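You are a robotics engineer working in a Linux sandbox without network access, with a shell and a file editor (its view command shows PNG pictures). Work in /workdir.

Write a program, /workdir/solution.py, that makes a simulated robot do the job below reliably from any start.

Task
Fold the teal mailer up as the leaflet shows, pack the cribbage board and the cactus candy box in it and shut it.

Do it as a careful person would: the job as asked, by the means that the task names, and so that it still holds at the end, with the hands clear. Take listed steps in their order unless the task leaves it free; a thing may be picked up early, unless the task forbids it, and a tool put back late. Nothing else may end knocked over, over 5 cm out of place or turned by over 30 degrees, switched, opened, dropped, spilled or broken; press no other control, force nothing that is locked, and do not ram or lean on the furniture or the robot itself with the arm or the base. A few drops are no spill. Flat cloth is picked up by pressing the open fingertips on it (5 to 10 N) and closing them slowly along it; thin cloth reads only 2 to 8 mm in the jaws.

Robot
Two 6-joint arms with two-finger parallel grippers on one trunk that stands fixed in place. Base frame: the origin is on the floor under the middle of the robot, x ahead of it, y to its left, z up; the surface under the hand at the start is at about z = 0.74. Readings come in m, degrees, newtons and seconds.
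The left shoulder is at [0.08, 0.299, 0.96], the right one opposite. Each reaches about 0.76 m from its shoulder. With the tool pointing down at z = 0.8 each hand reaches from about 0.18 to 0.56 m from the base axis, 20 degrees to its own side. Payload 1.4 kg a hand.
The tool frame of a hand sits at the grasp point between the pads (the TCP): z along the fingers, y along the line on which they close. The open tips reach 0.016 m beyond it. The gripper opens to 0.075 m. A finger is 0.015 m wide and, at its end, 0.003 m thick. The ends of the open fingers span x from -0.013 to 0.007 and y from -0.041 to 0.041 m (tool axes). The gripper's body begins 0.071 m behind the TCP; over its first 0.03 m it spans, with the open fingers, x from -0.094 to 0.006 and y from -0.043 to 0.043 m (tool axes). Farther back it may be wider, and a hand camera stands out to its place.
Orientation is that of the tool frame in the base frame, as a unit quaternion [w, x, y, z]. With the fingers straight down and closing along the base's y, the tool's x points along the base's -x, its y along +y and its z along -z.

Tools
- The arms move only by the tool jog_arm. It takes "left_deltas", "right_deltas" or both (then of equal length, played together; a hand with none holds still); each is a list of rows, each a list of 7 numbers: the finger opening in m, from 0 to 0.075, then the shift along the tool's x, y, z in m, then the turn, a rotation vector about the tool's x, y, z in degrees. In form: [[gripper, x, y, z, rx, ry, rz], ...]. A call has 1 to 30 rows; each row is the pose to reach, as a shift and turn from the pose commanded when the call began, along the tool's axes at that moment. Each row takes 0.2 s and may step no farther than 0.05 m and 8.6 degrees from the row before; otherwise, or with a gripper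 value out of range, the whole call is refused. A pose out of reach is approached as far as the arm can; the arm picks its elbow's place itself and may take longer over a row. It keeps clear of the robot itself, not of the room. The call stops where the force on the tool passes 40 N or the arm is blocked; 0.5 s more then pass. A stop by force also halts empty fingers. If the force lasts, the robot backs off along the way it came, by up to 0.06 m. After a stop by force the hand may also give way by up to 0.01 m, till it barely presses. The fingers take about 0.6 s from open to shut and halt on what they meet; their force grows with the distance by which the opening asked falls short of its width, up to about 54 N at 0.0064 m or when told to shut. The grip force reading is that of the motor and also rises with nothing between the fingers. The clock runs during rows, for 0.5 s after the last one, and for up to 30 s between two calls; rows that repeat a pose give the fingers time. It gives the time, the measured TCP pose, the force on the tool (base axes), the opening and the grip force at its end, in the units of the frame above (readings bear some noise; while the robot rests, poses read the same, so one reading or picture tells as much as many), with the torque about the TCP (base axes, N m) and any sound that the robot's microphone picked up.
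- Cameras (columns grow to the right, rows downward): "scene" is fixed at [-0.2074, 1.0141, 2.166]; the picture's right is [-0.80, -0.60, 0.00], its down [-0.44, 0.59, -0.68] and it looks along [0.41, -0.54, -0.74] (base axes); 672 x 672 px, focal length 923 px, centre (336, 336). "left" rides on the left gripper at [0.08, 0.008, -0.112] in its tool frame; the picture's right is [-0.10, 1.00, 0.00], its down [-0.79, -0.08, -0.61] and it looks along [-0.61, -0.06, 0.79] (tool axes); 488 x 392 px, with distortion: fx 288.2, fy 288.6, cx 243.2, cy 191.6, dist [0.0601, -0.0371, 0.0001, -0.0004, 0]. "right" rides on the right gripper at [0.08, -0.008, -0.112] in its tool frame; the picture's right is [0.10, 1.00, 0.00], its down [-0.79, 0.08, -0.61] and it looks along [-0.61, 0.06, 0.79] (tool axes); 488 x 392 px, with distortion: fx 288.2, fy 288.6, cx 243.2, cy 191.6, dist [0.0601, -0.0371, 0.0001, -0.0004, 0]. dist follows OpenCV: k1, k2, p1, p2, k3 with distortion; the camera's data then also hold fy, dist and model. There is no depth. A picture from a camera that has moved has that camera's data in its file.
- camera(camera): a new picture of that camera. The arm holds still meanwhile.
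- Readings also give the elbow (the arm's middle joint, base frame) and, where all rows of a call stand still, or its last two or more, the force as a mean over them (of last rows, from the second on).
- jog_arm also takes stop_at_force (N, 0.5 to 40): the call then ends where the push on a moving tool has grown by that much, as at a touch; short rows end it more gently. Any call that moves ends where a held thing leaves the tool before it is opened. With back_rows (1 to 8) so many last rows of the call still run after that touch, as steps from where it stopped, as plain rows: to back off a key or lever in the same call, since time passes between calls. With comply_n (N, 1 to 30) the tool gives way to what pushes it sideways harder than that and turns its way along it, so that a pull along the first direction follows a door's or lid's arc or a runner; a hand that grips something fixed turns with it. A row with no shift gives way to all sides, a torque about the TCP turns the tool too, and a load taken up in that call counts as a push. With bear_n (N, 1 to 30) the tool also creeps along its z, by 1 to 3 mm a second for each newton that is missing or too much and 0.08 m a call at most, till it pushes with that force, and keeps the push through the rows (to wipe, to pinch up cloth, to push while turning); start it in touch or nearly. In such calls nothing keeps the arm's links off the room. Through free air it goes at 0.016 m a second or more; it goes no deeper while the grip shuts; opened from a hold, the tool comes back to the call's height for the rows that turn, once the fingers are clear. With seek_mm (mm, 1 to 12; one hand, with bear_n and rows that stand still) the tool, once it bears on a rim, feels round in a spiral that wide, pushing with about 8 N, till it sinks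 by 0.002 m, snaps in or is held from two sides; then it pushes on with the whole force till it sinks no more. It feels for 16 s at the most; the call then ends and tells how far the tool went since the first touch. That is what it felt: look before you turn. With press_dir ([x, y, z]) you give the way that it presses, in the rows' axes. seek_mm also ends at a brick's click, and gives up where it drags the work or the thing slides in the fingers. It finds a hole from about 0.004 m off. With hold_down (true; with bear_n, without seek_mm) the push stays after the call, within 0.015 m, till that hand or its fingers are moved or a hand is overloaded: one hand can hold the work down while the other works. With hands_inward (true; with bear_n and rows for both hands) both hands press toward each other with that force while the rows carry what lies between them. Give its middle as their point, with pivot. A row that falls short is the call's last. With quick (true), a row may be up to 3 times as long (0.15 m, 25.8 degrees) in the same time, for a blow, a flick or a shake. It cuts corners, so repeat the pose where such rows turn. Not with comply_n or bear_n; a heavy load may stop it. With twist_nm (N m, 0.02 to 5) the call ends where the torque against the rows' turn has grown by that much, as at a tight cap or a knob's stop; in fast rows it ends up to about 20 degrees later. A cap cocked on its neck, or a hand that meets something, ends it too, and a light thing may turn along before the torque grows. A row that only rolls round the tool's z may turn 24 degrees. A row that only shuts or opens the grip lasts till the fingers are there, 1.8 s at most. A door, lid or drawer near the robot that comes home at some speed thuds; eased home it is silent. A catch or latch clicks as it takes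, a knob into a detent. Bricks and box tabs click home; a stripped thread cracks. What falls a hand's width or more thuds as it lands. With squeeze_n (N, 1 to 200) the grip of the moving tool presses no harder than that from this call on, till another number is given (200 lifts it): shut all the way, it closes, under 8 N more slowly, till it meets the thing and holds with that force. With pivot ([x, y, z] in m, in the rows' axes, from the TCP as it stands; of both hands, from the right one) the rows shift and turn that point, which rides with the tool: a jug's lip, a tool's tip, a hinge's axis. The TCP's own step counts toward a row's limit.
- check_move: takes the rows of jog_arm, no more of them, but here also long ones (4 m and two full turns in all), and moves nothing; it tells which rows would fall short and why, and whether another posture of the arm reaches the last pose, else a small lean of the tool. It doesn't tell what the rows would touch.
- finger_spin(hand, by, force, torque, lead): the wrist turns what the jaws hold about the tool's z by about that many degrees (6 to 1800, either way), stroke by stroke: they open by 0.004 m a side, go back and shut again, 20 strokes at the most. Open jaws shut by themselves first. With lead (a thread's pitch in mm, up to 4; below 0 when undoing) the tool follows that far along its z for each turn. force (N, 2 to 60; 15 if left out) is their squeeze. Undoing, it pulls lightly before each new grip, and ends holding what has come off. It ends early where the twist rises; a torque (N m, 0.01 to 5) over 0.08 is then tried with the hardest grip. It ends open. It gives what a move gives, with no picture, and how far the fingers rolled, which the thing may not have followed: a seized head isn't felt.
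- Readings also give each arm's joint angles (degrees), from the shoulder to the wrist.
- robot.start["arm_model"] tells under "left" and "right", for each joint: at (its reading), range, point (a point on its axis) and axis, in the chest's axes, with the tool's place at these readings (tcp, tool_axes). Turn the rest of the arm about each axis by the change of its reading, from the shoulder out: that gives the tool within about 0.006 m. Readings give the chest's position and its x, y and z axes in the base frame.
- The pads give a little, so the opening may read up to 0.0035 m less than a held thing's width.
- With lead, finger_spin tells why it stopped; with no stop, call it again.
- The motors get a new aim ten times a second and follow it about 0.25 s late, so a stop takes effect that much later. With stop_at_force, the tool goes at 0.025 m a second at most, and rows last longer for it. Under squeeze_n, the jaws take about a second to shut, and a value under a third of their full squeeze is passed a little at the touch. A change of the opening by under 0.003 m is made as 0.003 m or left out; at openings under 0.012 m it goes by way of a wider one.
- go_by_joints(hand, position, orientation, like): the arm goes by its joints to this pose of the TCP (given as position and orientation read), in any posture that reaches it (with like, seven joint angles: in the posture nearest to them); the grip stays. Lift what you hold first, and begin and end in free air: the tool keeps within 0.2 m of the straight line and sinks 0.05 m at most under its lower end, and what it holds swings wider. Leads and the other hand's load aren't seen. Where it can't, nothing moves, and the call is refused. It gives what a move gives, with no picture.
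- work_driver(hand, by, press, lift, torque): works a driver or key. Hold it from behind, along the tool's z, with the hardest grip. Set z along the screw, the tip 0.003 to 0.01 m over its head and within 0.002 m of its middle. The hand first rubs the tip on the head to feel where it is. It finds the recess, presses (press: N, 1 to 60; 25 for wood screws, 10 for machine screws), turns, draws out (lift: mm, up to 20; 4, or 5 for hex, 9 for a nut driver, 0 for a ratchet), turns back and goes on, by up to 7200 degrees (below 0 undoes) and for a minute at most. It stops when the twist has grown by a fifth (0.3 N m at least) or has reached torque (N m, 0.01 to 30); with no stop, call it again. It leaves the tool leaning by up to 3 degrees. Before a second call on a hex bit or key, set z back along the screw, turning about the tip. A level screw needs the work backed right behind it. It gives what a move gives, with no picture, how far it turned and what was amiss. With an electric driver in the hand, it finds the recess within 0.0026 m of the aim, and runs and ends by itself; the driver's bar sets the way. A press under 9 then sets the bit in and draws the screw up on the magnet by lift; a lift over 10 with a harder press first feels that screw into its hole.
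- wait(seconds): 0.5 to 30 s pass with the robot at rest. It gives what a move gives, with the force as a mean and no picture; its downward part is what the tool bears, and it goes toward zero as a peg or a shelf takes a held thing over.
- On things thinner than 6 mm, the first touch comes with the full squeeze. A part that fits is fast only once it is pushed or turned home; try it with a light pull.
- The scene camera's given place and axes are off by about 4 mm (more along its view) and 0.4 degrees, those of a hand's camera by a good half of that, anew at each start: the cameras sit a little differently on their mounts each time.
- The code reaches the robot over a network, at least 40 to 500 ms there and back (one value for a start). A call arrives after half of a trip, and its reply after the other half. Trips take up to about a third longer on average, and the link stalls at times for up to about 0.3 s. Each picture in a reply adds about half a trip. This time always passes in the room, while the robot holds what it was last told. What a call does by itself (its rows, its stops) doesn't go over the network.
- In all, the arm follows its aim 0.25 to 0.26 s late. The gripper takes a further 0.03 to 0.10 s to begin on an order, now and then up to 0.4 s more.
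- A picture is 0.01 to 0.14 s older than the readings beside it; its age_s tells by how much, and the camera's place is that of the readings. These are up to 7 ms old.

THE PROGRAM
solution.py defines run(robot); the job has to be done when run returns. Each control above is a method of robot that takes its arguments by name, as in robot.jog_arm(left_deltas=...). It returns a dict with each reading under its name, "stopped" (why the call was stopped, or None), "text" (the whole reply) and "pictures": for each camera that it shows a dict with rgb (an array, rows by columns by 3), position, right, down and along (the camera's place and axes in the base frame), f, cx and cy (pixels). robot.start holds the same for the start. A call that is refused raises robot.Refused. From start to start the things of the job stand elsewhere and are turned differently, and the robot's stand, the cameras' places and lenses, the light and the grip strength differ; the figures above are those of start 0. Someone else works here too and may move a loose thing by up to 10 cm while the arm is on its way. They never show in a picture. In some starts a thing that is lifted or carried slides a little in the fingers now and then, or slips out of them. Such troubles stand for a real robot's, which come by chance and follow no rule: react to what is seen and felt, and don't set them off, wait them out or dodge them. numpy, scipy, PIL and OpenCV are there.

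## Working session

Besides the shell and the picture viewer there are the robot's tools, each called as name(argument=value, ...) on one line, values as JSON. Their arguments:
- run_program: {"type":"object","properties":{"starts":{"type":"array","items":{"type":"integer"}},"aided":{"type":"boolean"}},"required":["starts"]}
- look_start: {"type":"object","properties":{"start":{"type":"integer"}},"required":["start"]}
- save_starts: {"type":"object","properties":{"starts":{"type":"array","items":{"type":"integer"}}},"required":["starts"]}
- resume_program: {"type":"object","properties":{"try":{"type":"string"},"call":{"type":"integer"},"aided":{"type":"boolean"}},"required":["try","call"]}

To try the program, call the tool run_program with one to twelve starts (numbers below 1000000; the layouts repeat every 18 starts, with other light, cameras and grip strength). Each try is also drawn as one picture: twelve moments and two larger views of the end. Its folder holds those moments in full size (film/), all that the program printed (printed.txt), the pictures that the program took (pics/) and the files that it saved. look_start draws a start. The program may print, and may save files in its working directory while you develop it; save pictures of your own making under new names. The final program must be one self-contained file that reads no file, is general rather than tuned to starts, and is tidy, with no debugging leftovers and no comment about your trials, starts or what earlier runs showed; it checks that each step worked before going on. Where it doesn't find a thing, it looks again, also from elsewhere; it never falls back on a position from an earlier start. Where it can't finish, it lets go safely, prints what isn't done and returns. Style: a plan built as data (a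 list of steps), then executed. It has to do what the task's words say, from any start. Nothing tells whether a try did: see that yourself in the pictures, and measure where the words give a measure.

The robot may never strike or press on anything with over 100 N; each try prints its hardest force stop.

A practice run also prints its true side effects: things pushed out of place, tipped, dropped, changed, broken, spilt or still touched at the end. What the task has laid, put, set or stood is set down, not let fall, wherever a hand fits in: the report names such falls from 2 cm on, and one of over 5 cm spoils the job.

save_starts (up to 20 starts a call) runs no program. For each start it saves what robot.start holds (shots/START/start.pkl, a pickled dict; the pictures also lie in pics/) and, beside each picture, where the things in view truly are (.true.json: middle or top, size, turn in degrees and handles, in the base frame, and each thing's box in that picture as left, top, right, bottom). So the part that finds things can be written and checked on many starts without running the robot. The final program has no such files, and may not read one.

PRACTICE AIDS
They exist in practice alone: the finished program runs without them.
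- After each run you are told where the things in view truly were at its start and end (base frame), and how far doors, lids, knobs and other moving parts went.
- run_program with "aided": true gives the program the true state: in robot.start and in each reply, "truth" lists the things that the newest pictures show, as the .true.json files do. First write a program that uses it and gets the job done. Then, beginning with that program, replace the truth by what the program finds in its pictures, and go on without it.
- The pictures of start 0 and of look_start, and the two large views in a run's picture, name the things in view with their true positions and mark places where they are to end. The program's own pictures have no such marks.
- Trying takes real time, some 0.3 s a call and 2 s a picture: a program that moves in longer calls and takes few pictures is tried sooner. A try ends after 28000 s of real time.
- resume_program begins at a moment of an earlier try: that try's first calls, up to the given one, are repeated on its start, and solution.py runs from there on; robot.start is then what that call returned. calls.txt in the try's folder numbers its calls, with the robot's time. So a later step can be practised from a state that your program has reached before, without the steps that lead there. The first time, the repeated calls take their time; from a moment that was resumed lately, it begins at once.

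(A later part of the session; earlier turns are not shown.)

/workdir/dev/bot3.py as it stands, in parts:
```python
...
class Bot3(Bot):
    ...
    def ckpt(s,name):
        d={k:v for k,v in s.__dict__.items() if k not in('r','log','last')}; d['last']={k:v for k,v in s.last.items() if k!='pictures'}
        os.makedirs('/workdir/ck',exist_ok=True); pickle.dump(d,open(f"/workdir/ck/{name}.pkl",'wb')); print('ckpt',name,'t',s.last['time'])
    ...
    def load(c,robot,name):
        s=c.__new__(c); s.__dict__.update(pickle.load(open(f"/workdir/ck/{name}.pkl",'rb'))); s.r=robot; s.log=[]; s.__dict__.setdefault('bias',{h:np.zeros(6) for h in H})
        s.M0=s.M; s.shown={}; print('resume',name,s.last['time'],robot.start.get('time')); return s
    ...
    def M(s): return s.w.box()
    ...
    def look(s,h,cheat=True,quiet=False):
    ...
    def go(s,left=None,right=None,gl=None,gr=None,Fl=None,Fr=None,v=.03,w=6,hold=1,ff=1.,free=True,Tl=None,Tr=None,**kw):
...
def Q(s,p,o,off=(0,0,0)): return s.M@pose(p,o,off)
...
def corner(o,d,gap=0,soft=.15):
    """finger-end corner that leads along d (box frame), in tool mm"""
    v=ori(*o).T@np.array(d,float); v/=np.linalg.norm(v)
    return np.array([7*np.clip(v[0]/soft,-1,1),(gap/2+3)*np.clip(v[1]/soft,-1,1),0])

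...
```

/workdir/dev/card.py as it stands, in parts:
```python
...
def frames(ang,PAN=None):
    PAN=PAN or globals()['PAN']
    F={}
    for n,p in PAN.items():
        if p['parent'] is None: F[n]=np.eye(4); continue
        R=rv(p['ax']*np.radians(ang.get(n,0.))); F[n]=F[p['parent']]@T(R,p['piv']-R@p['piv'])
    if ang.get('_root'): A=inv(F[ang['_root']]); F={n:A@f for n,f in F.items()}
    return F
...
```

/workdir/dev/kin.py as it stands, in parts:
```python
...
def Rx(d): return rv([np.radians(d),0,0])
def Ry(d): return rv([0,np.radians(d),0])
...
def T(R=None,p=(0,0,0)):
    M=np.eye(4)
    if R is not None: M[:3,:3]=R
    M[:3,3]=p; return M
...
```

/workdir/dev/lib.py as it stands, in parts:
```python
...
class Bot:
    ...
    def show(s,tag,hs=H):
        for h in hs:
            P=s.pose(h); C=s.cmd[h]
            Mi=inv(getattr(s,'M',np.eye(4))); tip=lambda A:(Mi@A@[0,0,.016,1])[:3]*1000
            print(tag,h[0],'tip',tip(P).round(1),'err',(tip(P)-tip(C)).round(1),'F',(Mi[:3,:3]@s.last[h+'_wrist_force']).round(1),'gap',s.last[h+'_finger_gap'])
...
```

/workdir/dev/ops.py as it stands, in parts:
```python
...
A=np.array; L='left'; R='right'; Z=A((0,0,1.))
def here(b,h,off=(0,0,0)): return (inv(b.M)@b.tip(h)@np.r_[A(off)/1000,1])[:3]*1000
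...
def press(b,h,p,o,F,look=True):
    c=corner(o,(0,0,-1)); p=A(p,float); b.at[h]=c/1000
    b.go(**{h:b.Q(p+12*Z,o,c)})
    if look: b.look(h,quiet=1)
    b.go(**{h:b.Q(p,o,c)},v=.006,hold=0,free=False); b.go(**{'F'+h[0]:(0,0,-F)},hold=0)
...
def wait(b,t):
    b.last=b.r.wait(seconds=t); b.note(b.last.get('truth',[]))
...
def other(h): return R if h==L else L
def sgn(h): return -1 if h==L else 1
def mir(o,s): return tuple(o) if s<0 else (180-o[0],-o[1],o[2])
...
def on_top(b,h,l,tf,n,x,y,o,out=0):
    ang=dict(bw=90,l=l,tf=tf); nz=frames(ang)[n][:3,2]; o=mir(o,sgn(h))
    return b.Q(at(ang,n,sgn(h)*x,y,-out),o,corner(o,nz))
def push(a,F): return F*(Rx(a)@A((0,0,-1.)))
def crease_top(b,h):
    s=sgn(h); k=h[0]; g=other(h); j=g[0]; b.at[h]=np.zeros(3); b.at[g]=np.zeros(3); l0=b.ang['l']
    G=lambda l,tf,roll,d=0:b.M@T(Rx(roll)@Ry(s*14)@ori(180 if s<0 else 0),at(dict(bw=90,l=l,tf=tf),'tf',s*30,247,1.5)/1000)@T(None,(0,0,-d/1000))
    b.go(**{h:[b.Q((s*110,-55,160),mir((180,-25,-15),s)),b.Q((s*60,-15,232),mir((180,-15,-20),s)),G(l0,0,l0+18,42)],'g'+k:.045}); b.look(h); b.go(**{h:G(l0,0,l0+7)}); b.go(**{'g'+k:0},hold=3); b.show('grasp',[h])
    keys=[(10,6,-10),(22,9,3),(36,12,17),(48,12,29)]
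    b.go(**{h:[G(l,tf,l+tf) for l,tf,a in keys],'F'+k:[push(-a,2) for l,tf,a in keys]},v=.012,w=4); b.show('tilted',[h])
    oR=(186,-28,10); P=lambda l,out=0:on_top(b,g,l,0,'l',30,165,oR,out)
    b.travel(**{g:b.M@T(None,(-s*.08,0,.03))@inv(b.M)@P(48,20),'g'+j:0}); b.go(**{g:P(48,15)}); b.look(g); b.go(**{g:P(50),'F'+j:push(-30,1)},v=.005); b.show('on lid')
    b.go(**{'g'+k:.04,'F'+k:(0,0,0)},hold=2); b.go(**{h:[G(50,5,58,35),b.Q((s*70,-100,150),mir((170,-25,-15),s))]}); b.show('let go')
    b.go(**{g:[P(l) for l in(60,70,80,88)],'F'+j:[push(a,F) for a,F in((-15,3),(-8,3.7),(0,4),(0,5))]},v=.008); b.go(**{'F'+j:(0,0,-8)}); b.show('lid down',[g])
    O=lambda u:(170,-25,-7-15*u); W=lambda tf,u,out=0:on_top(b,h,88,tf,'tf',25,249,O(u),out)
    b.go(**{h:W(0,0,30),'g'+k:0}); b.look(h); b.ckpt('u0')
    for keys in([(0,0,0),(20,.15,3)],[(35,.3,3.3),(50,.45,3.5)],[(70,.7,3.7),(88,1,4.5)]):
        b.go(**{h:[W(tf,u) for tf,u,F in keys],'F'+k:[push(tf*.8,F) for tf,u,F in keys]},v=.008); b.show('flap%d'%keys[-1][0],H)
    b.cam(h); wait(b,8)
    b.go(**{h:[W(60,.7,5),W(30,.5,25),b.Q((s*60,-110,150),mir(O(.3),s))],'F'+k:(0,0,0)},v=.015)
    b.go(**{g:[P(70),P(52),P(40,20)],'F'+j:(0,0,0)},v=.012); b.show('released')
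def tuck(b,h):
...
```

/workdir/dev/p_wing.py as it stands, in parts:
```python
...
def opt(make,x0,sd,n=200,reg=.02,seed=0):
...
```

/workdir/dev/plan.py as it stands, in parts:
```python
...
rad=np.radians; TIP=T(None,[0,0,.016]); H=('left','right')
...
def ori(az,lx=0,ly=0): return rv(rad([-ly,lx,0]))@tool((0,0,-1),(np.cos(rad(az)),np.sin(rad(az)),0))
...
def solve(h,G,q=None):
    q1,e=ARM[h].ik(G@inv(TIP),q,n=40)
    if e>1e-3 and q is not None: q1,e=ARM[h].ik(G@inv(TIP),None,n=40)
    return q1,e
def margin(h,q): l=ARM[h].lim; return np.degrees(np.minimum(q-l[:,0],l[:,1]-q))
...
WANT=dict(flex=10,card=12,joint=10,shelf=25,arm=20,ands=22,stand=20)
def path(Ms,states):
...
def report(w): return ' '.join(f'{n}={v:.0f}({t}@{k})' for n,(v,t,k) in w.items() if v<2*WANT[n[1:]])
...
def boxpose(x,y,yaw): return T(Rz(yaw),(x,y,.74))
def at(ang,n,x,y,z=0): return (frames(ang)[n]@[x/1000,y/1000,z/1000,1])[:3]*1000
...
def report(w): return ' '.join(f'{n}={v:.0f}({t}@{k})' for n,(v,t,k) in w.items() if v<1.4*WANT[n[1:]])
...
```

resume_program(try="085_start11", call=378, aided=true)

```text
start 11: the program ran to its end; ended at 739 s after 48 calls; force stops 0; side effects: none; picture: runs/087_start11/film.png
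truly, at the start (base frame, m): teal mailer middle [0.408, 0.015, 0.741], turned -99.0 degrees; cribbage board middle [0.529, 0.264, 0.748], turned 51.0 degrees; teal mailer inside top [0.412, 0.014, 0.743], turned -99.0 degrees; cactus candy box middle [0.23, -0.163, 0.749], turned 91.0 degrees; teal mailer right front ear middle [0.31, -0.079, 0.741], turned to -0.0 degrees (shut 90.0, open 0.0); teal mailer right outer wall middle [0.389, -0.104, 0.741], turned to -0.0 degrees (shut 90.0, open 0.0); teal mailer right wall top middle [0.383, -0.138, 0.741], turned to -0.0 degrees (shut 90.0, open 0.0); teal mailer right inner wall middle [0.378, -0.172, 0.741], turned to -0.0 degrees (shut 90.0, open 0.0); teal mailer front wall middle [0.326, 0.028, 0.741], turned to 0.0 degrees (shut 90.0, open 0.0); teal mailer right back ear middle [0.471, -0.104, 0.741], turned to 0.0 degrees (shut 90.0, open 0.0); teal mailer back wall middle [0.49, 0.001, 0.741], turned to -0.0 degrees (shut 90.0, open 0.0); teal mailer left front ear middle [0.344, 0.134, 0.741], turned to -0.0 degrees (shut 90.0, open 0.0); teal mailer right lid wing middle [0.554, -0.11, 0.741], turned to 0.0 degrees (shut 90.0, open 0.0); teal mailer left outer wall middle [0.427, 0.133, 0.741], turned to -0.0 degrees (shut 90.0, open 0.0); teal mailer lid middle [0.57, -0.011, 0.741], turned to -0.0 degrees (shut 90.0, open 0.0); teal mailer left back ear middle [0.505, 0.108, 0.741], turned to 0.0 degrees (shut 90.0, open 0.0)
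truly, at the end (base frame, m): teal mailer middle [0.351, 0.054, 0.741], turned -93.0 degrees; teal mailer tuck flap middle [0.292, 0.057, 0.866], turned to 26.3 degrees (shut 90.0, open 0.0); teal mailer lid middle [0.361, 0.054, 0.833], turned to 53.6 degrees (shut 90.0, open 0.0); teal mailer left lid wing middle [0.351, 0.131, 0.814], turned to 91.0 degrees (shut 90.0, open 0.0); teal mailer left wall top middle [0.356, 0.139, 0.805], turned to 86.4 degrees (shut 90.0, open 0.0); teal mailer back wall middle [0.402, 0.052, 0.773], turned to 91.2 degrees (shut 90.0, open 0.0); teal mailer right lid wing middle [0.344, -0.023, 0.814], turned to 89.9 degrees (shut 90.0, open 0.0); teal mailer right wall top middle [0.347, -0.031, 0.805], turned to 86.0 degrees (shut 90.0, open 0.0); teal mailer left inner wall middle [0.355, 0.136, 0.774], turned to 93.0 degrees (shut 90.0, open 0.0); teal mailer left front ear middle [0.327, 0.141, 0.771], turned to 89.5 degrees (shut 90.0, open 0.0); teal mailer left outer wall middle [0.356, 0.143, 0.773], turned to 89.6 degrees (shut 90.0, open 0.0); teal mailer front wall middle [0.3, 0.057, 0.773], turned to 90.9 degrees (shut 90.0, open 0.0); teal mailer right inner wall middle [0.347, -0.027, 0.774], turned to 93.4 degrees (shut 90.0, open 0.0); teal mailer right outer wall middle [0.347, -0.034, 0.773], turned to 89.6 degrees (shut 90.0, open 0.0); mailer leaflet middle [0.589, -0.425, 0.873], turned -90.0 degrees
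truly, parts that move: teal mailer right front ear turns from 90 (shut) to 0 (open) degrees: -0 at the start, -0 to 89.5 on the way, 89.5 at the end; teal mailer right outer wall turns from 90 (shut) to 0 (open) degrees: -0 at the start, -0 to 89.6 on the way, 89.6 at the end; teal mailer right wall top turns from 90 (shut) to 0 (open) degrees: -0 at the start, -0 to 86.4 on the way, 86 at the end; teal mailer right inner wall turns from 90 (shut) to 0 (open) degrees: -0 at the start, -0 to 93.4 on the way, 93.4 at the end; teal mailer front wall turns from 90 (shut) to 0 (open) degrees: 0 at the start, 0 to 91.3 on the way, 90.9 at the end; teal mailer right back ear turns from 90 (shut) to 0 (open) degrees: 0 at the start, 0 to 89.5 on the way, 89.5 at the end; teal mailer back wall turns from 90 (shut) to 0 (open) degrees: -0 at the start, -0 to 91.3 on the way, 91.2 at the end; teal mailer left front ear turns from 90 (shut) to 0 (open) degrees: -0 at the start, -0 to 89.5 on the way, 89.5 at the end
 rbe=89 riw=93 rlw=90 rwt=86 tf=5
tilted |l[-29.0 -52.7 142.9] e[1.0 -1.7 -4.7] F[-1 -1 2] g2.2/52 |M[1 6 1] 0 t0 bw=91 l=50 rfe=90 tf=8
  look45 r 55/74 chi11 [0.8 -4.0 0.6] 
on lid |l[-29.2 -53.6 143.2] e[1.0 -2.2 -5.2] F[-1 -1 1] g2.2/51 |r[26.9 16.1 99.5] e[2.9 -1.7 -1.1] F[-1 -0 -0] |M[1 6 1] 0 t0 row=90
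let go |l[-69.5 -98.5 152.0] e[0.5 1.5 2.0] F[-1 -1 -1] g40.0/0 |r[26.7 16.4 99.6] e[2.8 -1.4 -1.0] F[-0 2 3] |M[1 6 1] 0 t0 tf=1
lid down |r[27.2 4.8 68.0] e[3.5 5.5 -3.7] F[-0 2 9] |M[1 6 1] 0 t0 l=88
  look46 l 54/73 chi7 [-1.8 -1.5 0.6] 
ckpt u0 t 681.8
flap20 |l[-21.0 -83.2 63.1] e[-2.1 1.5 2.1] F[-1 -1 7] |r[27.0 4.7 68.2] e[3.5 5.6 -3.3] F[1 2 9] |M[1 6 1] 0 t0 low=90 tf=14
flap50 |l[-21.2 -75.7 50.2] e[-2.2 1.0 5.5] F[-3 -3 11] |r[27.2 5.1 68.9] e[3.7 6.0 -2.6] F[0 0 11] |M[1 6 1] 0 t0 tf=42
flap88 |l[-19.0 -52.0 46.6] e[-0.1 4.2 12.2] F[-4 -10 15] |r[33.6 17.6 69.3] e[10.1 18.4 -2.3] F[4 2 11] |M[8 23 1] -5 t0 l=86 tf=53
released |l[-60.1 -110.9 150.0] e[-0.1 -0.9 0.0] F[0 0 -2] |r[24.2 37.0 118.9] e[0.2 -2.5 -0.6] F[-0 -2 -0] |M[7 16 1] -8 t0 l=53 tf=32
   IK fails right 0.004 [ 31.  76.  17.  79.  44. -52.]
   warn rjoint=-16(J3)
  look47 r 0/0 chi0 [0.0 0.0 0.0] BAD
stop |r[-15.3 56.9 51.6] e[-0.1 0.2 -3.6] F[-1 1 0] |M[5 3 1] -5 t0 
  look48 l 13/66 chi1 [0.0 0.0 0.0] BAD
ckpt u t 708.1
lid80/65 |l[-9.9 -71.6 55.8] e[-0.9 0.5 -0.0] F[-0 -2 2] |r[-15.4 56.8 51.8] e[-0.2 0.0 -3.4] F[-1 2 -0] |M[5 3 1] -5 t0 l=87 tf=42
lid68/90 |l[-9.3 -57.1 72.9] e[-0.3 2.5 1.6] F[1 -3 1] |r[-15.0 56.4 51.5] e[0.2 -0.4 -3.7] F[-0 2 -1] |M[6 4 1] -5 t0 l=84 tf=37
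lid50/106 |l[-1.8 -22.6 114.3] e[7.2 22.1 15.8] F[-0 0 0] |r[-14.2 51.1 51.3] e[1.0 -5.7 -3.9] F[0 0 -1] |M[6 -1 1] -3 t0 l=57 tf=33
lid50/118 |l[-4.3 -13.5 112.0] e[4.6 24.2 16.2] F[1 -0 1] |r[-14.0 50.7 51.4] e[1.2 -6.1 -3.8] F[-1 2 -0] |M[6 -2 1] -3 t0 l=54
lid64/114 |l[-3.7 -18.1 92.9] e[5.2 26.9 18.5] F[-1 0 1] |r[-14.1 50.4 51.5] e[1.1 -6.4 -3.8] F[-0 2 0] |M[6 -2 1] -3 t0 l=69
ckpt v t 720.0
let go |l[-6.1 -58.5 90.4] e[2.8 6.4 4.1] F[1 1 1] |r[-14.3 52.4 50.4] e[0.9 -4.4 -4.9] F[1 1 -1] |M[6 -13 1] -1 t0 l=76
half |l[-5.8 -32.3 82.2] e[-2.3 -0.9 -0.4] F[-0 -1 1] |M[6 -14 1] -1 t0 l=78
down |l[-5.7 -34.0 71.1] e[-2.2 -0.6 2.5] F[-1 -1 6] |M[6 -14 1] -1 t0 l=87 tf=31
pressed |l[-6.9 -34.2 70.1] e[-3.4 -0.8 1.6] F[-2 0 15] |M[6 -14 1] -1 t0 tf=26
off |l[-50.7 -44.2 153.5] e[2.7 -0.8 0.9] F[1 0 -1] |r[49.0 82.5 119.8] e[-0.3 -2.5 -6.4] F[1 -2 -1] |M[-3 -21 1] -1 t0 l=54
end |M[-3 -21 1] -1 t0
```

```bash
cd /workdir; python3 - <<'EOF'
s=open('dev/ops.py').read()
s=s[:s.index("    for keys in([(0,0,0),(20,.15,3)]")]
s+='''def tuck(b,h,r=45):
    s=sgn(h); k=h[0]; g=other(h); j=g[0]; o=mir((182,-41,18),-s); B=lambda y,z:b.Q((s*10,y,z),o,corner(o,(0,-1,0)))
    O=lambda u:(170,-25,-7-15*u); W=lambda l,tf,u,out=0:on_top(b,h,l,tf,'tf',18,214+r,O(u),out)
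    def run(keys,**kw):
        b.go(**{h:[W(*key[:3]) for key in keys],'F'+k:[push(key[4],key[3]) for key in keys]},**kw); b.show('lid%d/%d'%keys[-1][:2],H)
    run([(88,0,0,0,0),(88,20,.15,3.5,15),(87,38,.3,4,30)],v=.008)
    b.go(**{g:on_top(b,g,87,0,'l',25,160,(186,-30,11),10),'F'+j:(0,0,0)},v=.008); b.go(**{g:[B(66,80),B(64,52)]},v=.015); b.go(**{g:B(53,52)},v=.005,free=False); b.show('stop'); b.ckpt('u')
    b.go(**{'F'+j:(0,-2.5,0)},hold=0)
    run([(85.5,58,.5,4.3,52),(83,70,.6,4.5,65)],v=.006); run([(79,80,.7,4.6,78),(73,88,.8,4.6,86)],v=.006); b.cam(h)
    run([(66,95,.8,4.6,88),(58,101,.8,4.6,88)],v=.006); run([(50,106,.8,4.6,88)],v=.006); b.cam(h); run([(50,118,.9,4.6,85)],v=.006); b.cam(h); run([(61,114,1,4.6,80)],v=.006); b.cam(h); b.cam('scene')
'''
open('dev/ops.py','w').write(s)
EOF
cat > solution.py <<'EOF'
import sys; sys.path.insert(0,'/workdir/dev')
from ops import *
@guarded
def run(robot):
    b=Bot3.load(robot,'u0'); Q=b.Q
    tuck(b,L); b.ckpt('v')
EOF
grep -n "68[12]\.[0-9] s" runs/087_start11/calls.txt
```

```text
392:392 681.8 s jog_arm
393:393 682.0 s camera
```

resume_program(try="087_start11", call=393, aided=true)

```text
start 11: the program ran to its end; ended at 702 s after 16 calls; force stops 0; side effects: prize box back is still touched; prize box lid is still touched; picture: runs/088_start11/film.png
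truly, at the start (base frame, m): teal mailer middle [0.408, 0.015, 0.741], turned -99.0 degrees; cribbage board middle [0.529, 0.264, 0.748], turned 51.0 degrees; teal mailer inside top [0.412, 0.014, 0.743], turned -99.0 degrees; cactus candy box middle [0.23, -0.163, 0.749], turned 91.0 degrees; teal mailer right front ear middle [0.31, -0.079, 0.741], turned to -0.0 degrees (shut 90.0, open 0.0); teal mailer right outer wall middle [0.389, -0.104, 0.741], turned to -0.0 degrees (shut 90.0, open 0.0); teal mailer right wall top middle [0.383, -0.138, 0.741], turned to -0.0 degrees (shut 90.0, open 0.0); teal mailer right inner wall middle [0.378, -0.172, 0.741], turned to -0.0 degrees (shut 90.0, open 0.0); teal mailer front wall middle [0.326, 0.028, 0.741], turned to 0.0 degrees (shut 90.0, open 0.0); teal mailer right back ear middle [0.471, -0.104, 0.741], turned to 0.0 degrees (shut 90.0, open 0.0); teal mailer back wall middle [0.49, 0.001, 0.741], turned to -0.0 degrees (shut 90.0, open 0.0); teal mailer left front ear middle [0.344, 0.134, 0.741], turned to -0.0 degrees (shut 90.0, open 0.0); teal mailer right lid wing middle [0.554, -0.11, 0.741], turned to 0.0 degrees (shut 90.0, open 0.0); teal mailer left outer wall middle [0.427, 0.133, 0.741], turned to -0.0 degrees (shut 90.0, open 0.0); teal mailer lid middle [0.57, -0.011, 0.741], turned to -0.0 degrees (shut 90.0, open 0.0); teal mailer left back ear middle [0.505, 0.108, 0.741], turned to 0.0 degrees (shut 90.0, open 0.0)
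truly, at the end (base frame, m): teal mailer middle [0.369, 0.047, 0.741], turned -88.0 degrees; cactus candy box middle [0.371, 0.053, 0.769], turned 92.0 degrees; teal mailer back wall middle [0.42, 0.049, 0.773], turned to 91.0 degrees (shut 90.0, open 0.0); teal mailer lid middle [0.373, 0.047, 0.821], turned to 69.8 degrees (shut 90.0, open 0.0); teal mailer tuck flap middle [0.298, 0.044, 0.835], turned to 24.5 degrees (shut 90.0, open 0.0); teal mailer left lid wing middle [0.362, 0.123, 0.799], turned to 91.1 degrees (shut 90.0, open 0.0); teal mailer front wall middle [0.318, 0.045, 0.773], turned to 90.6 degrees (shut 90.0, open 0.0); teal mailer left wall top middle [0.366, 0.132, 0.805], turned to 86.4 degrees (shut 90.0, open 0.0); teal mailer left inner wall middle [0.367, 0.128, 0.774], turned to 92.9 degrees (shut 90.0, open 0.0); teal mailer left front ear middle [0.338, 0.131, 0.771], turned to 89.5 degrees (shut 90.0, open 0.0); teal mailer right lid wing middle [0.368, -0.03, 0.799], turned to 90.0 degrees (shut 90.0, open 0.0); teal mailer left outer wall middle [0.366, 0.135, 0.773], turned to 89.6 degrees (shut 90.0, open 0.0); teal mailer right wall top middle [0.372, -0.038, 0.805], turned to 86.0 degrees (shut 90.0, open 0.0); teal mailer right inner wall middle [0.372, -0.035, 0.774], turned to 93.3 degrees (shut 90.0, open 0.0); teal mailer right outer wall middle [0.372, -0.042, 0.773], turned to 89.6 degrees (shut 90.0, open 0.0)
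truly, parts that move: teal mailer right front ear turns from 90 (shut) to 0 (open) degrees: -0 at the start, -0 to 89.5 on the way, 89.5 at the end; teal mailer right outer wall turns from 90 (shut) to 0 (open) degrees: -0 at the start, -0 to 89.6 on the way, 89.6 at the end; teal mailer right wall top turns from 90 (shut) to 0 (open) degrees: -0 at the start, -0 to 86.4 on the way, 86 at the end; teal mailer right inner wall turns from 90 (shut) to 0 (open) degrees: -0 at the start, -0 to 93.3 on the way, 93.3 at the end; teal mailer front wall turns from 90 (shut) to 0 (open) degrees: 0 at the start, 0 to 91.3 on the way, 90.6 at the end; teal mailer right back ear turns from 90 (shut) to 0 (open) degrees: 0 at the start, 0 to 89.5 on the way, 89.5 at the end; teal mailer back wall turns from 90 (shut) to 0 (open) degrees: -0 at the start, -0 to 91.3 on the way, 91 at the end; teal mailer left front ear turns from 90 (shut) to 0 (open) degrees: -0 at the start, -0 to 89.5 on the way, 89.5 at the end
resume u0 681.8 682.0
lid87/38 |l[-14.5 -86.3 48.2] e[-2.5 3.5 1.1] F[-1 -3 7] |r[27.1 4.8 68.6] e[3.6 5.7 -2.9] F[0 2 10] bw=91 fw=91 l=87 lfe=90 liw=93 llw=91 lwt=86 riw=93 rlw=90 row=90 rwt=86 tf=34
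stop |l[-14.3 -85.8 47.9] e[-2.3 4.0 0.8] F[-1 -2 5] |r[-12.7 56.8 49.8] e[2.5 0.0 -5.4] F[-1 2 0] 
ckpt u t 690.5
lid83/70 |l[-13.9 -76.9 40.7] e[-2.0 -3.6 1.9] F[-2 -6 7] |r[-12.9 54.9 50.0] e[2.4 -1.9 -5.3] F[-0 4 -1] |M[1 3 2] -0 t1 tf=52
lid73/88 |l[-12.0 -65.1 54.5] e[-0.1 -1.0 1.6] F[-1 -4 1] |r[-13.8 59.6 48.8] e[1.4 2.8 -6.4] F[0 4 -1] |M[1 9 1] 1 t0 tf=44
lid58/101 |l[-1.2 -27.7 95.7] e[10.7 27.0 18.5] F[1 -1 -0] |r[-13.6 48.2 50.1] e[1.6 -8.5 -5.1] F[1 1 -0] |M[3 -4 1] 4 t0 l=69 low=90 tf=24
lid50/106 |l[-2.4 -20.1 108.2] e[9.5 28.7 18.9] F[-1 -0 -1] |r[-13.5 47.4 50.3] e[1.7 -9.4 -4.9] F[-1 1 -0] |M[3 -5 1] 4 t0 l=58
lid50/118 |l[-4.9 -10.3 107.0] e[7.0 29.6 21.0] F[-1 -1 1] |r[-13.5 47.2 50.4] e[1.7 -9.6 -4.8] F[-1 1 -1] |M[3 -5 1] 4 t0 l=54
lid61/114 |l[-4.9 -16.0 89.8] e[7.0 29.2 20.6] F[0 1 1] |r[-13.6 47.0 50.4] e[1.6 -9.8 -4.8] F[-1 1 -1] |M[3 -6 1] 4 t0 l=70
ckpt v t 701.9
```

```bash
cd /workdir
cat > dev/p_close2.py <<'EOF'
from p_wing import *
import plan
plan.WANT['joint']=14; plan.WANT['card']=6; plan.WANT['shelf']=32
def close(h,top):
    s=ops.sgn(h); g=ops.other(h); An=lambda l,tf:dict(base,l=l,tf=tf,llw=90,rlw=90)
    def make(x):
        st=[]; gr=lambda l,tf,roll,d=0:T(Rx(roll)@Ry(s*x[0])@ori(180 if s<0 else 0),at(An(l,tf),'tf',s*35,247,1.5)/1000)@T(None,(0,0,-d/1000))
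        st.append((An(0,0),{h:(gr(0,0,18,42),45,(0,0,0))})); st.append((An(0,7),{h:(gr(0,7,7),22,(0,0,0))}))
        for tf in(40,top): st.append((An(8,tf),{h:(gr(8,tf,8+tf),22,(0,0,-3))}))
        st.append((An(0,50),{h:(gr(0,50,55,45),45,(0,0,0))}))
        return st
    return make
if __name__=='__main__':
    h=sys.argv[1]; s=ops.sgn(h)
    for top in(80,100):
      for p,ln in(((372,-s*50,-90),20),((380,0,-90),50),((370,s*20,-90-s*20),35)):
        print(h,top,end=' '); opt(close(h,top),list(p)+[ln],[15,45,15,15],150)
EOF
cd dev; export OMP_NUM_THREADS=1; time (python3 p_close2.py left >/tmp/a & python3 p_close2.py right >/tmp/b; wait); cat /tmp/a /tmp/b
```

```text
left 80 [360, 7, -67, 5] 1.34 ljoint=1(J5@3) lshelf=10(@3)
left 80 [364, 15, -50, 18] 1.34 ljoint=1(J5@3) lshelf=11(@3)
left 80 [372, -38, -66, 7] 1.01 ljoint=1(J5@3) lshelf=20(@3)
left 100 [428, -207, -63, 42] 1.82 lcard=8(f-1/llw@3) ljoint=-3(J4@3) lshelf=17(@3)
left 100 [411, -242, -73, 42] 1.23 lcard=8(f-1/llw@3) ljoint=3(J4@3) lshelf=11(@3)
left 100 [406, -239, -73, 41] 1.46 ljoint=2(J4@3) lshelf=7(@3)
right 80 [427, -74, -114, 5] 0.07 rjoint=12(J4@3) rshelf=26(@3)
right 80 [440, -12, -129, 25] 0.04 rjoint=14(J5@3) rshelf=26(@3)
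right 80 [385, 38, -123, 15] 0.91 rjoint=1(J5@3) rshelf=25(@3)
right 100 [332, -63, -88, 27] 62.33 rjoint=-671(J1@3) rshelf=-42(@3) rarm=-22(table@3)
right 100 [454, 216, -112, 44] 0.84 rcard=6(f+1/rlw@3) rjoint=4(J4@3) rshelf=40(@3)
right 100 [494, 167, -122, 44] 1.09 rcard=6(f+1/rlw@3) rjoint=2(J6@3)
real	0m49.896s
user	1m34.950s
sys	0m2.994s
```

```bash
cd /workdir; cat >> dev/ops.py <<'EOF'
def fork(h,l,tf,roll,gap,lean=10,x=10,r=35,out=0):
    """front fingertip on the flap"""
    s=sgn(h); ang=dict(bw=90,l=l,tf=tf)
    return T(Rx(roll)@Ry(s*lean)@ori(180 if s<0 else 0),at(ang,'tf',s*x,214+r,-out)/1000)@T(None,A((0,-s*gap/2,-7*np.sin(rad(lean))))/1000)
def fork_gap(l,tf,roll,r=35):
    d=at(dict(bw=90,l=l,tf=tf),'tf',0,214+r); f=frames(dict(bw=90,l=l))['l']; n=f[:3,2]; u=Rx(roll)@A((0,1.,0))
    return ((f[:3,3]*1000-d)@n)/(u@n)
EOF
cat > dev/p_close2.py <<'EOF'
from p_wing import *
import plan
plan.WANT['joint']=14; plan.WANT['card']=6; plan.WANT['shelf']=32
def close(h,top):
    s=ops.sgn(h); g=ops.other(h); An=lambda l,tf:dict(base,l=l,tf=tf,llw=90,rlw=90)
    def make(x):
        st=[]; gr=lambda l,tf,roll,d=0:T(Rx(roll)@Ry(s*x[0])@ori(180 if s<0 else 0),at(An(l,tf),'tf',s*30,247,1.5)/1000)@T(None,(0,0,-d/1000))
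        st.append((An(0,0),{h:(gr(0,0,18,42),45,(0,0,0))})); st.append((An(0,7),{h:(gr(0,7,7),22,(0,0,0))}))
        st.append((An(6,top),{h:(gr(6,top,6+top),22,(0,0,-3))}))
        for l,tf,ro,out in((0,34,x[2],15),(19,55,x[2],0),(26,115,0,0),(66,128,40,0)): st.append((An(l,tf),{h:(ops.fork(h,l,tf,ro,75,x[1],out=out),75,(0,1,-3))}))
        return st
    return make
if __name__=='__main__':
    h=sys.argv[1]; s=ops.sgn(h)
    print([round(ops.fork_gap(*k)) for k in((26,115,0),(26,128,0),(66,128,40))])
    for top in(66,72):
      for p,ln in(((372,-s*50,-90),12),((385,0,-90-s*15),12)):
        print(h,top,end=' '); opt(close(h,top),list(p)+[ln,10,10],[15,45,15,8,8,6],150)
EOF
cd dev; export OMP_NUM_THREADS=1; time (python3 p_close2.py left >/tmp/a & python3 p_close2.py right >/tmp/b; wait); cat /tmp/a /tmp/b
```

```text
[38, 33, 33]
left 66 [372, 50, -90, 12, 10, 10] 0.0 ljoint=19(J4@3)
left 66 [384, 2, -75, 12, 11, 10] 0.0 ljoint=14(J4@3)
left 72 [376, 50, -88, 12, 9, 11] 0.0 ljoint=19(J4@3) lshelf=31(@2)
left 72 [384, 2, -75, 12, 11, 10] 0.0 ljoint=14(J4@3) lshelf=37(@2)
[38, 33, 33]
right 66 [372, -50, -90, 12, 10, 10] 0.0 rjoint=19(J4@3)
right 66 [385, 0, -105, 12, 11, 11] 0.0 rjoint=15(J4@3)
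right 72 [375, -51, -91, 12, 10, 9] 0.0 rjoint=17(J4@3) rshelf=31(@2)
right 72 [385, 0, -105, 12, 11, 11] 0.0 rjoint=15(J4@3) rshelf=37(@2)
real	0m41.954s
user	1m18.501s
sys	0m2.177s
```

```bash
cd /workdir; cat >> dev/ops.py <<'EOF'
def crease_flap(b,h,top=70):
    s=sgn(h); k=h[0]; b.at[h]=np.zeros(3); l0=b.ang['l']
    G=lambda l,tf,roll,d=0:b.M@T(Rx(roll)@Ry(s*12)@ori(180 if s<0 else 0),at(dict(bw=90,l=l,tf=tf),'tf',s*30,247,1.5)/1000)@T(None,(0,0,-d/1000))
    b.go(**{h:[b.Q((s*110,-55,160),mir((180,-25,-15),s)),b.Q((s*60,-15,232),mir((180,-15,-20),s)),G(l0,0,l0+18,42)],'g'+k:.045}); b.look(h); b.go(**{h:G(l0,0,l0+7)}); b.go(**{'g'+k:0},hold=3); b.show('grasp',[h])
    for keys in([(5,12),(7,28)],[(8,48),(8,top)]):
        b.go(**{h:[G(l,tf,l+tf) for l,tf in keys],'F'+k:push(10,3)},v=.012,w=4); b.show('rolled',[h])
    wait(b,8); b.go(**{h:[G(4,52,56),G(0,36,36)],'F'+k:(0,0,0)},v=.012,w=4); b.go(**{'g'+k:.045},hold=2); b.go(**{h:G(0,36,36,45)}); b.show('free',[h])
def shut_lid(b,h):
    s=sgn(h); k=h[0]; b.at[h]=A((0,s*.02,0))
    def run(keys,**kw):
        b.go(**{h:[b.M@fork(h,*key[:4]) for key in keys],'g'+k:[key[3]/1000 for key in keys],'F'+k:[push(key[5],key[4]) for key in keys]},**kw); b.show('lid%d/%d'%keys[-1][:2],[h],(0,s*keys[-1][3]/2,0))
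    l0,t0=b.ang['l'],b.ang['tf']
    b.go(**{h:b.M@T(None,(0,0,.03))@fork(h,l0,t0,12,75,out=3),'g'+k:.075}); b.look(h); b.go(**{h:b.M@fork(h,l0,t0,10,75,out=3)},v=.01); b.ckpt('u')
    run([(10,t0+7,10,75,1.5,-10),(18,55,10,75,3.5,5)],v=.006); run([(22,70,8,75,4.5,15),(24,90,5,75,4.7,20)],v=.006); run([(25,105,2,70,4.7,25),(26,115,0,55,4.7,28)],v=.006); b.cam(h)
    run([(26,120,0,42,3.5,20),(26,125,0,34,2.5,10),(26,130,0,29,2,0)],v=.003,hold=3); b.cam(h)
    run([(40,130,14,29,2.5,0),(53,130,27,29,2.5,5)],v=.008); run([(60,130,34,29,2.5,10),(67,130,41,29,2.5,12)],v=.008); b.cam(h); b.ckpt('v')
    p=here(b,h,(0,-s*29/2,0)); sl=(inv(frames(dict(bw=90,l=67))['l'])@np.r_[p/1000,1])[1]*1000; print('rear finger at',sl-114.6)
    P=lambda l,roll,gap:b.M@T(Rx(roll)@Ry(s*10)@ori(180 if s<0 else 0),at(dict(bw=90,l=l),'l',s*10,sl)/1000)@T(None,A((0,s*gap/2,-1.5))/1000); b.at[h]=A((0,-s*.03,0)); b.heard=''
    b.go(**{h:[P(67,30,34),P(68,15,45),P(69,3,62)],'g'+k:[.034,.045,.062],'F'+k:push(-5,2.7)},v=.004,w=3,hold=2); b.show('open',[h]); b.cam(h)
    b.go(**{h:[P(80,0,62),P(89,0,62)],'F'+k:push(0,4)},v=.006); b.show('down',[h]); b.go(**{'F'+k:push(0,12)},hold=3); b.show('pressed',[h]); wait(b,3)
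    b.go(**{h:T(None,(0,0,.08))@b.des[h],'F'+k:(0,0,0)},v=.01); b.show('off',[h]); wait(b,3); b.show('end',[]); print(b.heard); b.cam(h)
EOF
cat > solution.py <<'EOF'
import sys; sys.path.insert(0,'/workdir/dev')
from ops import *
@guarded
def run(robot):
    b=Bot3.load(robot,'t2'); Q=b.Q
    crease_flap(b,L); shut_lid(b,L)
EOF
```

```text
(no output)
```

resume_program(try="085_start11", call=378, aided=true)

```text
start 11: the program ran to its end; ended at 718 s after 30 calls; force stops 0; side effects: none; picture: runs/089_start11/film.png
truly, at the start (base frame, m): teal mailer middle [0.408, 0.015, 0.741], turned -99.0 degrees; cribbage board middle [0.529, 0.264, 0.748], turned 51.0 degrees; teal mailer inside top [0.412, 0.014, 0.743], turned -99.0 degrees; cactus candy box middle [0.23, -0.163, 0.749], turned 91.0 degrees; teal mailer right front ear middle [0.31, -0.079, 0.741], turned to -0.0 degrees (shut 90.0, open 0.0); teal mailer right outer wall middle [0.389, -0.104, 0.741], turned to -0.0 degrees (shut 90.0, open 0.0); teal mailer right wall top middle [0.383, -0.138, 0.741], turned to -0.0 degrees (shut 90.0, open 0.0); teal mailer right inner wall middle [0.378, -0.172, 0.741], turned to -0.0 degrees (shut 90.0, open 0.0); teal mailer front wall middle [0.326, 0.028, 0.741], turned to 0.0 degrees (shut 90.0, open 0.0); teal mailer right back ear middle [0.471, -0.104, 0.741], turned to 0.0 degrees (shut 90.0, open 0.0); teal mailer back wall middle [0.49, 0.001, 0.741], turned to -0.0 degrees (shut 90.0, open 0.0); teal mailer left front ear middle [0.344, 0.134, 0.741], turned to -0.0 degrees (shut 90.0, open 0.0); teal mailer right lid wing middle [0.554, -0.11, 0.741], turned to 0.0 degrees (shut 90.0, open 0.0); teal mailer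 left outer wall middle [0.427, 0.133, 0.741], turned to -0.0 degrees (shut 90.0, open 0.0); teal mailer lid middle [0.57, -0.011, 0.741], turned to -0.0 degrees (shut 90.0, open 0.0); teal mailer left back ear middle [0.505, 0.108, 0.741], turned to 0.0 degrees (shut 90.0, open 0.0)
truly, at the end (base frame, m): teal mailer middle [0.441, 0.04, 0.741], turned -97.0 degrees; cactus candy box middle [0.432, 0.047, 0.769], turned 84.0 degrees; teal mailer tuck flap middle [0.391, 0.046, 0.875], turned to 38.7 degrees (shut 90.0, open 0.0); teal mailer front wall middle [0.39, 0.046, 0.773], turned to 90.1 degrees (shut 90.0, open 0.0); teal mailer lid middle [0.455, 0.038, 0.839], turned to 45.5 degrees (shut 90.0, open 0.0); teal mailer left lid wing middle [0.449, 0.116, 0.822], turned to 91.1 degrees (shut 90.0, open 0.0); teal mailer right lid wing middle [0.43, -0.036, 0.822], turned to 90.0 degrees (shut 90.0, open 0.0); teal mailer right wall top middle [0.43, -0.045, 0.805], turned to 86.3 degrees (shut 90.0, open 0.0); teal mailer left inner wall middle [0.451, 0.121, 0.774], turned to 93.0 degrees (shut 90.0, open 0.0); teal mailer right outer wall middle [0.43, -0.048, 0.773], turned to 89.6 degrees (shut 90.0, open 0.0); teal mailer back wall middle [0.491, 0.034, 0.773], turned to 91.1 degrees (shut 90.0, open 0.0); mailer leaflet middle [0.589, -0.425, 0.873], turned -90.0 degrees
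truly, parts that move: teal mailer right front ear turns from 90 (shut) to 0 (open) degrees: -0 at the start, -0 to 89.4 on the way, 89.4 at the end; teal mailer right outer wall turns from 90 (shut) to 0 (open) degrees: -0 at the start, -0 to 89.6 on the way, 89.6 at the end; teal mailer right wall top turns from 90 (shut) to 0 (open) degrees: -0 at the start, -0 to 86.4 on the way, 86.3 at the end; teal mailer right inner wall turns from 90 (shut) to 0 (open) degrees: -0 at the start, -0 to 93 on the way, 93 at the end; teal mailer front wall turns from 90 (shut) to 0 (open) degrees: 0 at the start, 0 to 90.2 on the way, 90.1 at the end; teal mailer right back ear turns from 90 (shut) to 0 (open) degrees: 0 at the start, 0 to 89.5 on the way, 89.5 at the end; teal mailer back wall turns from 90 (shut) to 0 (open) degrees: -0 at the start, -0 to 91.2 on the way, 91.1 at the end; teal mailer left front ear turns from 90 (shut) to 0 (open) degrees: -0 at the start, -0 to 89.5 on the way, 89.5 at the end
resume t2 656.4 656.5
  look44 l 92/173 chi5 [-0.0 -2.1 1.2] 
grasp |l[-28.7 52.0 198.6] e[1.3 -1.1 1.6] F[-0 -1 -0] g2.2/52 |M[-1 7 1] 0 t0 bw=90 fw=90 l=2 lfe=89 liw=93 llw=91 low=90 lwt=86 riw=93 rlw=90 rwt=86 tf=5
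rolled |l[-29.3 17.5 189.3] e[0.7 -3.0 -0.9] F[0 1 3] g2.2/52 |M[-1 7 1] 0 t0 l=11 tf=22
rolled |l[-30.7 5.4 168.3] e[-0.7 0.0 -1.6] F[1 -1 4] g2.2/51 |M[0 8 1] 0 t0 tf=67
free |l[-41.9 4.4 225.0] e[-2.6 -1.8 -1.3] F[-0 0 -1] g44.8/0 |M[0 7 1] 0 t0 l=0 tf=35
  look45 l 42/121 chi5 [-1.4 -0.9 -0.1] 
ckpt u t 687.0
lid18/55 |l[-11.6 -9.7 168.3] e[-1.4 2.7 -3.7] F[2 2 3] g74.5/0 |M[0 7 1] 0 t0 bw=91 l=21 row=90 tf=53
lid24/90 |l[-13.0 -28.3 142.2] e[-2.8 -6.6 -1.5] F[-1 -3 4] g75.0/1 |M[0 7 1] 0 t0 l=34 tf=69
lid26/115 |l[-11.7 -10.6 126.8] e[-1.5 4.6 -2.1] F[-1 -2 3] g55.2/1 |M[4 40 1] -3 t0 l=47 tf=58
lid26/130 |l[-10.4 -6.0 118.5] e[-0.2 1.7 -5.3] F[1 2 2] g29.4/0 |M[5 51 1] -4 t0 l=56 tf=45
lid53/130 |l[-11.2 -28.4 85.4] e[-1.0 -0.3 -5.1] F[0 0 1] g29.4/0 |M[5 52 1] -4 t0 l=69
lid67/130 |l[-11.9 -33.4 66.2] e[-1.7 -1.4 -4.2] F[-1 -1 2] g29.4/0 |M[5 53 1] -4 t0 l=76
ckpt v t 700.1
rear finger at 65.45207775275514
open |l[-13.3 -47.8 83.3] e[-3.0 -7.7 -6.0] F[-1 -2 1] g61.6/0 |M[7 64 1] -5 t0 l=70
down |l[-13.8 -52.7 60.5] e[-3.6 -7.8 -8.2] F[1 0 1] g61.6/0 |M[7 65 1] -6 t0 l=79
pressed |l[-20.0 -69.0 43.2] e[-9.7 -24.0 -25.5] F[0 0 2] g61.6/0 |M[7 67 1] -6 t0 l=76
off |l[-9.2 -46.5 145.7] e[1.0 -1.5 -3.1] F[-0 -0 -1] g61.6/0 |M[8 69 1] -5 t0 l=46 tf=39
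end |M[8 69 1] -5 t0
```

```bash
cd /workdir; cat > dev/p_close2.py <<'EOF'
from p_wing import *
import plan
plan.WANT['joint']=14; plan.WANT['card']=6; plan.WANT['shelf']=32
def close(h,top):
    s=ops.sgn(h); g=ops.other(h); An=lambda l,tf:dict(base,l=l,tf=tf,llw=90,rlw=90)
    def make(x):
        st=[]; gr=lambda l,tf,roll,d=0:T(Rx(roll)@Ry(s*x[0])@ori(180 if s<0 else 0),at(An(l,tf),'tf',s*25,247,1.5)/1000)@T(None,(0,0,-d/1000))
        st.append((An(0,0),{h:(gr(0,0,18,42),45,(0,0,0))})); st.append((An(0,7),{h:(gr(0,7,7),22,(0,0,0))}))
        st.append((An(6,60),{h:(gr(6,60,66),22,(0,0,-3))}))
        st.append((An(6,top),{h:(gr(6,top,6+top),22,(0,0,-3))}))
        for l,tf,ro,out in((0,55,x[2],15),(19,75,x[2],0),(26,115,0,0),(66,128,40,0)): st.append((An(l,tf),{h:(ops.fork(h,l,tf,ro,75,x[1],out=out),75,(0,1,-3))}))
        return st
    return make
if __name__=='__main__':
    h=sys.argv[1]; s=ops.sgn(h)
    for top in(85,100):
      for p,ln in(((400,-s*50,-90+s*25),5),((390,-s*80,-90+s*45),5),((380,0,-90+s*40),-5)):
        print(h,top,end=' '); opt(close(h,top),list(p)+[ln,5,15],[20,45,15,12,12,6],150)
EOF
cd dev; export OMP_NUM_THREADS=1; time (python3 p_close2.py left >/tmp/a & python3 p_close2.py right >/tmp/b; wait); cat /tmp/a /tmp/b
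```

```text
left 85 [435, -39, -55, 21, 24, 20] 0.06 ljoint=10(J5@3) lshelf=31(@3)
left 85 [447, 63, -124, -38, 3, 44] 5.4 lcard=-1(f-2/rlw@3) ljoint=-1(J4@3)
left 85 [396, 23, -125, -27, 3, 17] 8.48 lcard=4(f-2/rlw@3) ljoint=-29(J4@3) lshelf=-5(@3)
left 100 [433, -113, -61, 26, 24, 20] 8.6 ljoint=-54(J4@3) lshelf=31(@3) larm=18(table@3)
left 100 [309, 151, -99, 6, 7, 13] 29.81 ljoint=-277(J4@3) lshelf=-42(@3) larm=18(table@3)
left 100 [404, -96, -72, 24, 16, 24] 11.99 ljoint=-102(J4@3) lshelf=10(@3) larm=23(table@3)
right 85 [407, 37, -110, 12, 13, 14] 0.98 rjoint=7(J4@3) rshelf=4(@3)
right 85 [422, -6, -43, -41, 1, 14] 5.23 rcard=-1(f+2/llw@3) rjoint=1(J4@3) rshelf=23(@3)
right 85 [386, 5, -49, -24, 5, 15] 9.15 rjoint=-34(J4@3) rshelf=-13(@3)
right 100 [374, 56, -85, 8, 10, 24] 20.11 rjoint=-186(J4@3) rshelf=-15(@3) rarm=27(table@3)
right 100 [399, 34, -97, 8, 13, 14] 17.46 rjoint=-173(J4@3) rshelf=9(@3) rarm=15(table@3)
right 100 [359, 36, -68, -7, 7, 15] 32.79 rjoint=-220(J4@3) rshelf=-30(@3)
real	1m27.460s
user	2m46.993s
sys	0m4.908s
```

```bash
cd /workdir; cat > dev/p_close3.py <<'EOF'
from p_wing import *
import plan, itertools
h='left'; s=-1; An=lambda l,tf:dict(base,l=l,tf=tf,llw=90,rlw=90)
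top=float(sys.argv[1]); out=[]
for lean in(35,45,55,65,75,85):
    gr=lambda l,tf,roll,d=0:T(Rx(roll)@Ry(s*lean)@ori(180),at(An(l,tf),'tf',s*50,247,1.5)/1000)@T(None,(0,0,-d/1000))
    st=[(An(l,tf),{h:(gr(l,tf,l+tf),3,(0,0,0))}) for l,tf in((0,0),(6,top/3),(6,top*2/3),(6,top))]; res=[]
    for x,y,yaw in itertools.product((.34,.38,.42),(-.15,-.1,-.05,0,.05),(-45,-60,-75,-90,-105)):
        M=boxpose(x,y,yaw); q=None; w=(99,'')
        for k,(a,hs) in enumerate(st):
            q,e=solve(h,M@hs[h][0],q); m=margin(h,q); m[2]=(np.degrees(q[2])-20)/2; w=min(w,(m.min()-e*1000,f'J{m.argmin()+1}@{k}'))
            if w[0]<0: break
        if w[0]>4:
            c,ww=path([M],st); res.append((round(min(w[0],ww['lshelf'][0]/2.5)),(x,y,yaw),w[1],round(w[0]),report(ww)))
    print('lean',lean)
    for r in sorted(res,reverse=True)[:3]: print('  ',*r)
EOF
cd dev; export OMP_NUM_THREADS=1; time (python3 p_close3.py 90 >/tmp/a & python3 p_close3.py 105 >/tmp/b; wait); cat /tmp/a /tmp/b
```

```text
lean 35
   -1 (0.42, -0.15, -60) J4@3 4 lcard=-0(f+0/tf@2) ljoint=4(J4@3) lshelf=-4(@3)
lean 45
   -4 (0.42, -0.15, -45) J4@3 6 lcard=-0(f+0/tf@2) ljoint=6(J4@3) lshelf=-10(@3)
lean 55
   -6 (0.42, -0.15, -45) J4@3 7 lcard=-0(f+0/tf@2) ljoint=7(J4@3) lshelf=-16(@3)
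lean 65
   -7 (0.42, -0.15, -45) J4@3 5 lcard=-0(f+0/tf@2) ljoint=5(J4@3) lshelf=-17(@3)
lean 75
   4 (0.42, -0.15, -105) J4@3 4 lcard=-0(f+0/tf@2) ljoint=4(J4@3)
lean 85
   11 (0.42, -0.15, -105) J4@3 11 lcard=-0(f+0/tf@2) ljoint=11(J4@3)
   6 (0.42, -0.1, -105) J4@3 6 lcard=-0(f+0/tf@2) ljoint=6(J4@3)
   5 (0.38, -0.15, -105) J4@3 5 lcard=-0(f+0/tf@2) ljoint=5(J4@3)
lean 35
lean 45
lean 55
lean 65
lean 75
lean 85
   5 (0.42, -0.15, -105) J4@3 5 lcard=-0(f-1/llw@3) ljoint=5(J4@3)
real	0m10.297s
user	0m19.996s
sys	0m0.123s
```

```bash
cd /workdir; python3 - <<'EOF'
s=open('dev/ops.py').read()
s=s.replace("""b.go(**{'g'+k:.045},hold=2); b.go(**{h:G(0,36,36,45)}); b.show('free',[h])
""","""b.show('back',[h]); b.ckpt('t3')
def crease_more(b,h,gap=26):
    s=sgn(h); k=h[0]; b.at[h]=A((0,-s*gap/2000,0))
    G=lambda l,tf,roll,out=0:b.M@T(Rx(roll)@Ry(s*12)@ori(180 if s<0 else 0),at(dict(bw=90,l=l,tf=tf),'tf',s*25,248,-out)/1000)@T(None,A((0,s*gap/2,-1.5))/1000)
    b.go(**{h:G(0,36,36,4),'g'+k:gap/1000},hold=3); b.go(**{h:G(0,36,10,1)},w=4); b.show('open',[h],(0,-s*gap/2,0))
    for keys in([(11,42,8,3,5),(18,52,10,4.5,20)],[(21,65,15,5,27),(22,80,22,5.3,26)],[(20,95,20,5.5,24),(18,108,16,5.8,24)]):
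        b.go(**{h:[G(*key[:3]) for key in keys],'F'+k:[push(key[4],key[3]) for key in keys]},v=.006); b.show('flap%d/%d'%keys[-1][:2],[h],(0,-s*gap/2,0))
    wait(b,8); b.go(**{h:[G(12,80,14,0),G(5,60,12,8),G(5,60,12,35)],'F'+k:(0,0,0)},v=.012); b.show('free',[h])
""")
s=s.replace("run([(10,t0+7,10,75,1.5,-10),(18,55,10,75,3.5,5)],v=.006); run([(22,70,8,75,4.5,15),(24,90,5,75,4.7,20)],v=.006); run([(25,105,2,70,4.7,25),(26,115,0,55,4.7,28)],v=.006); b.cam(h)",
"run([(12,t0+8,10,75,2,5),(18,85,8,70,3.8,17)],v=.006); run([(22,100,4,58,4.8,24),(25,112,0,46,5,26)],v=.006); b.cam(h)")
s=s.replace("run([(26,120,0,42,3.5,20),(26,125,0,34,2.5,10)","run([(26,118,0,39,4,20),(26,125,0,33,2.5,10)")
open('dev/ops.py','w').write(s)
EOF
cat > solution.py <<'EOF'
import sys; sys.path.insert(0,'/workdir/dev')
from ops import *
@guarded
def run(robot):
    b=Bot3.load(robot,'t2'); Q=b.Q
    crease_flap(b,L); crease_more(b,L); shut_lid(b,L)
EOF
```

```text
(no output)
```

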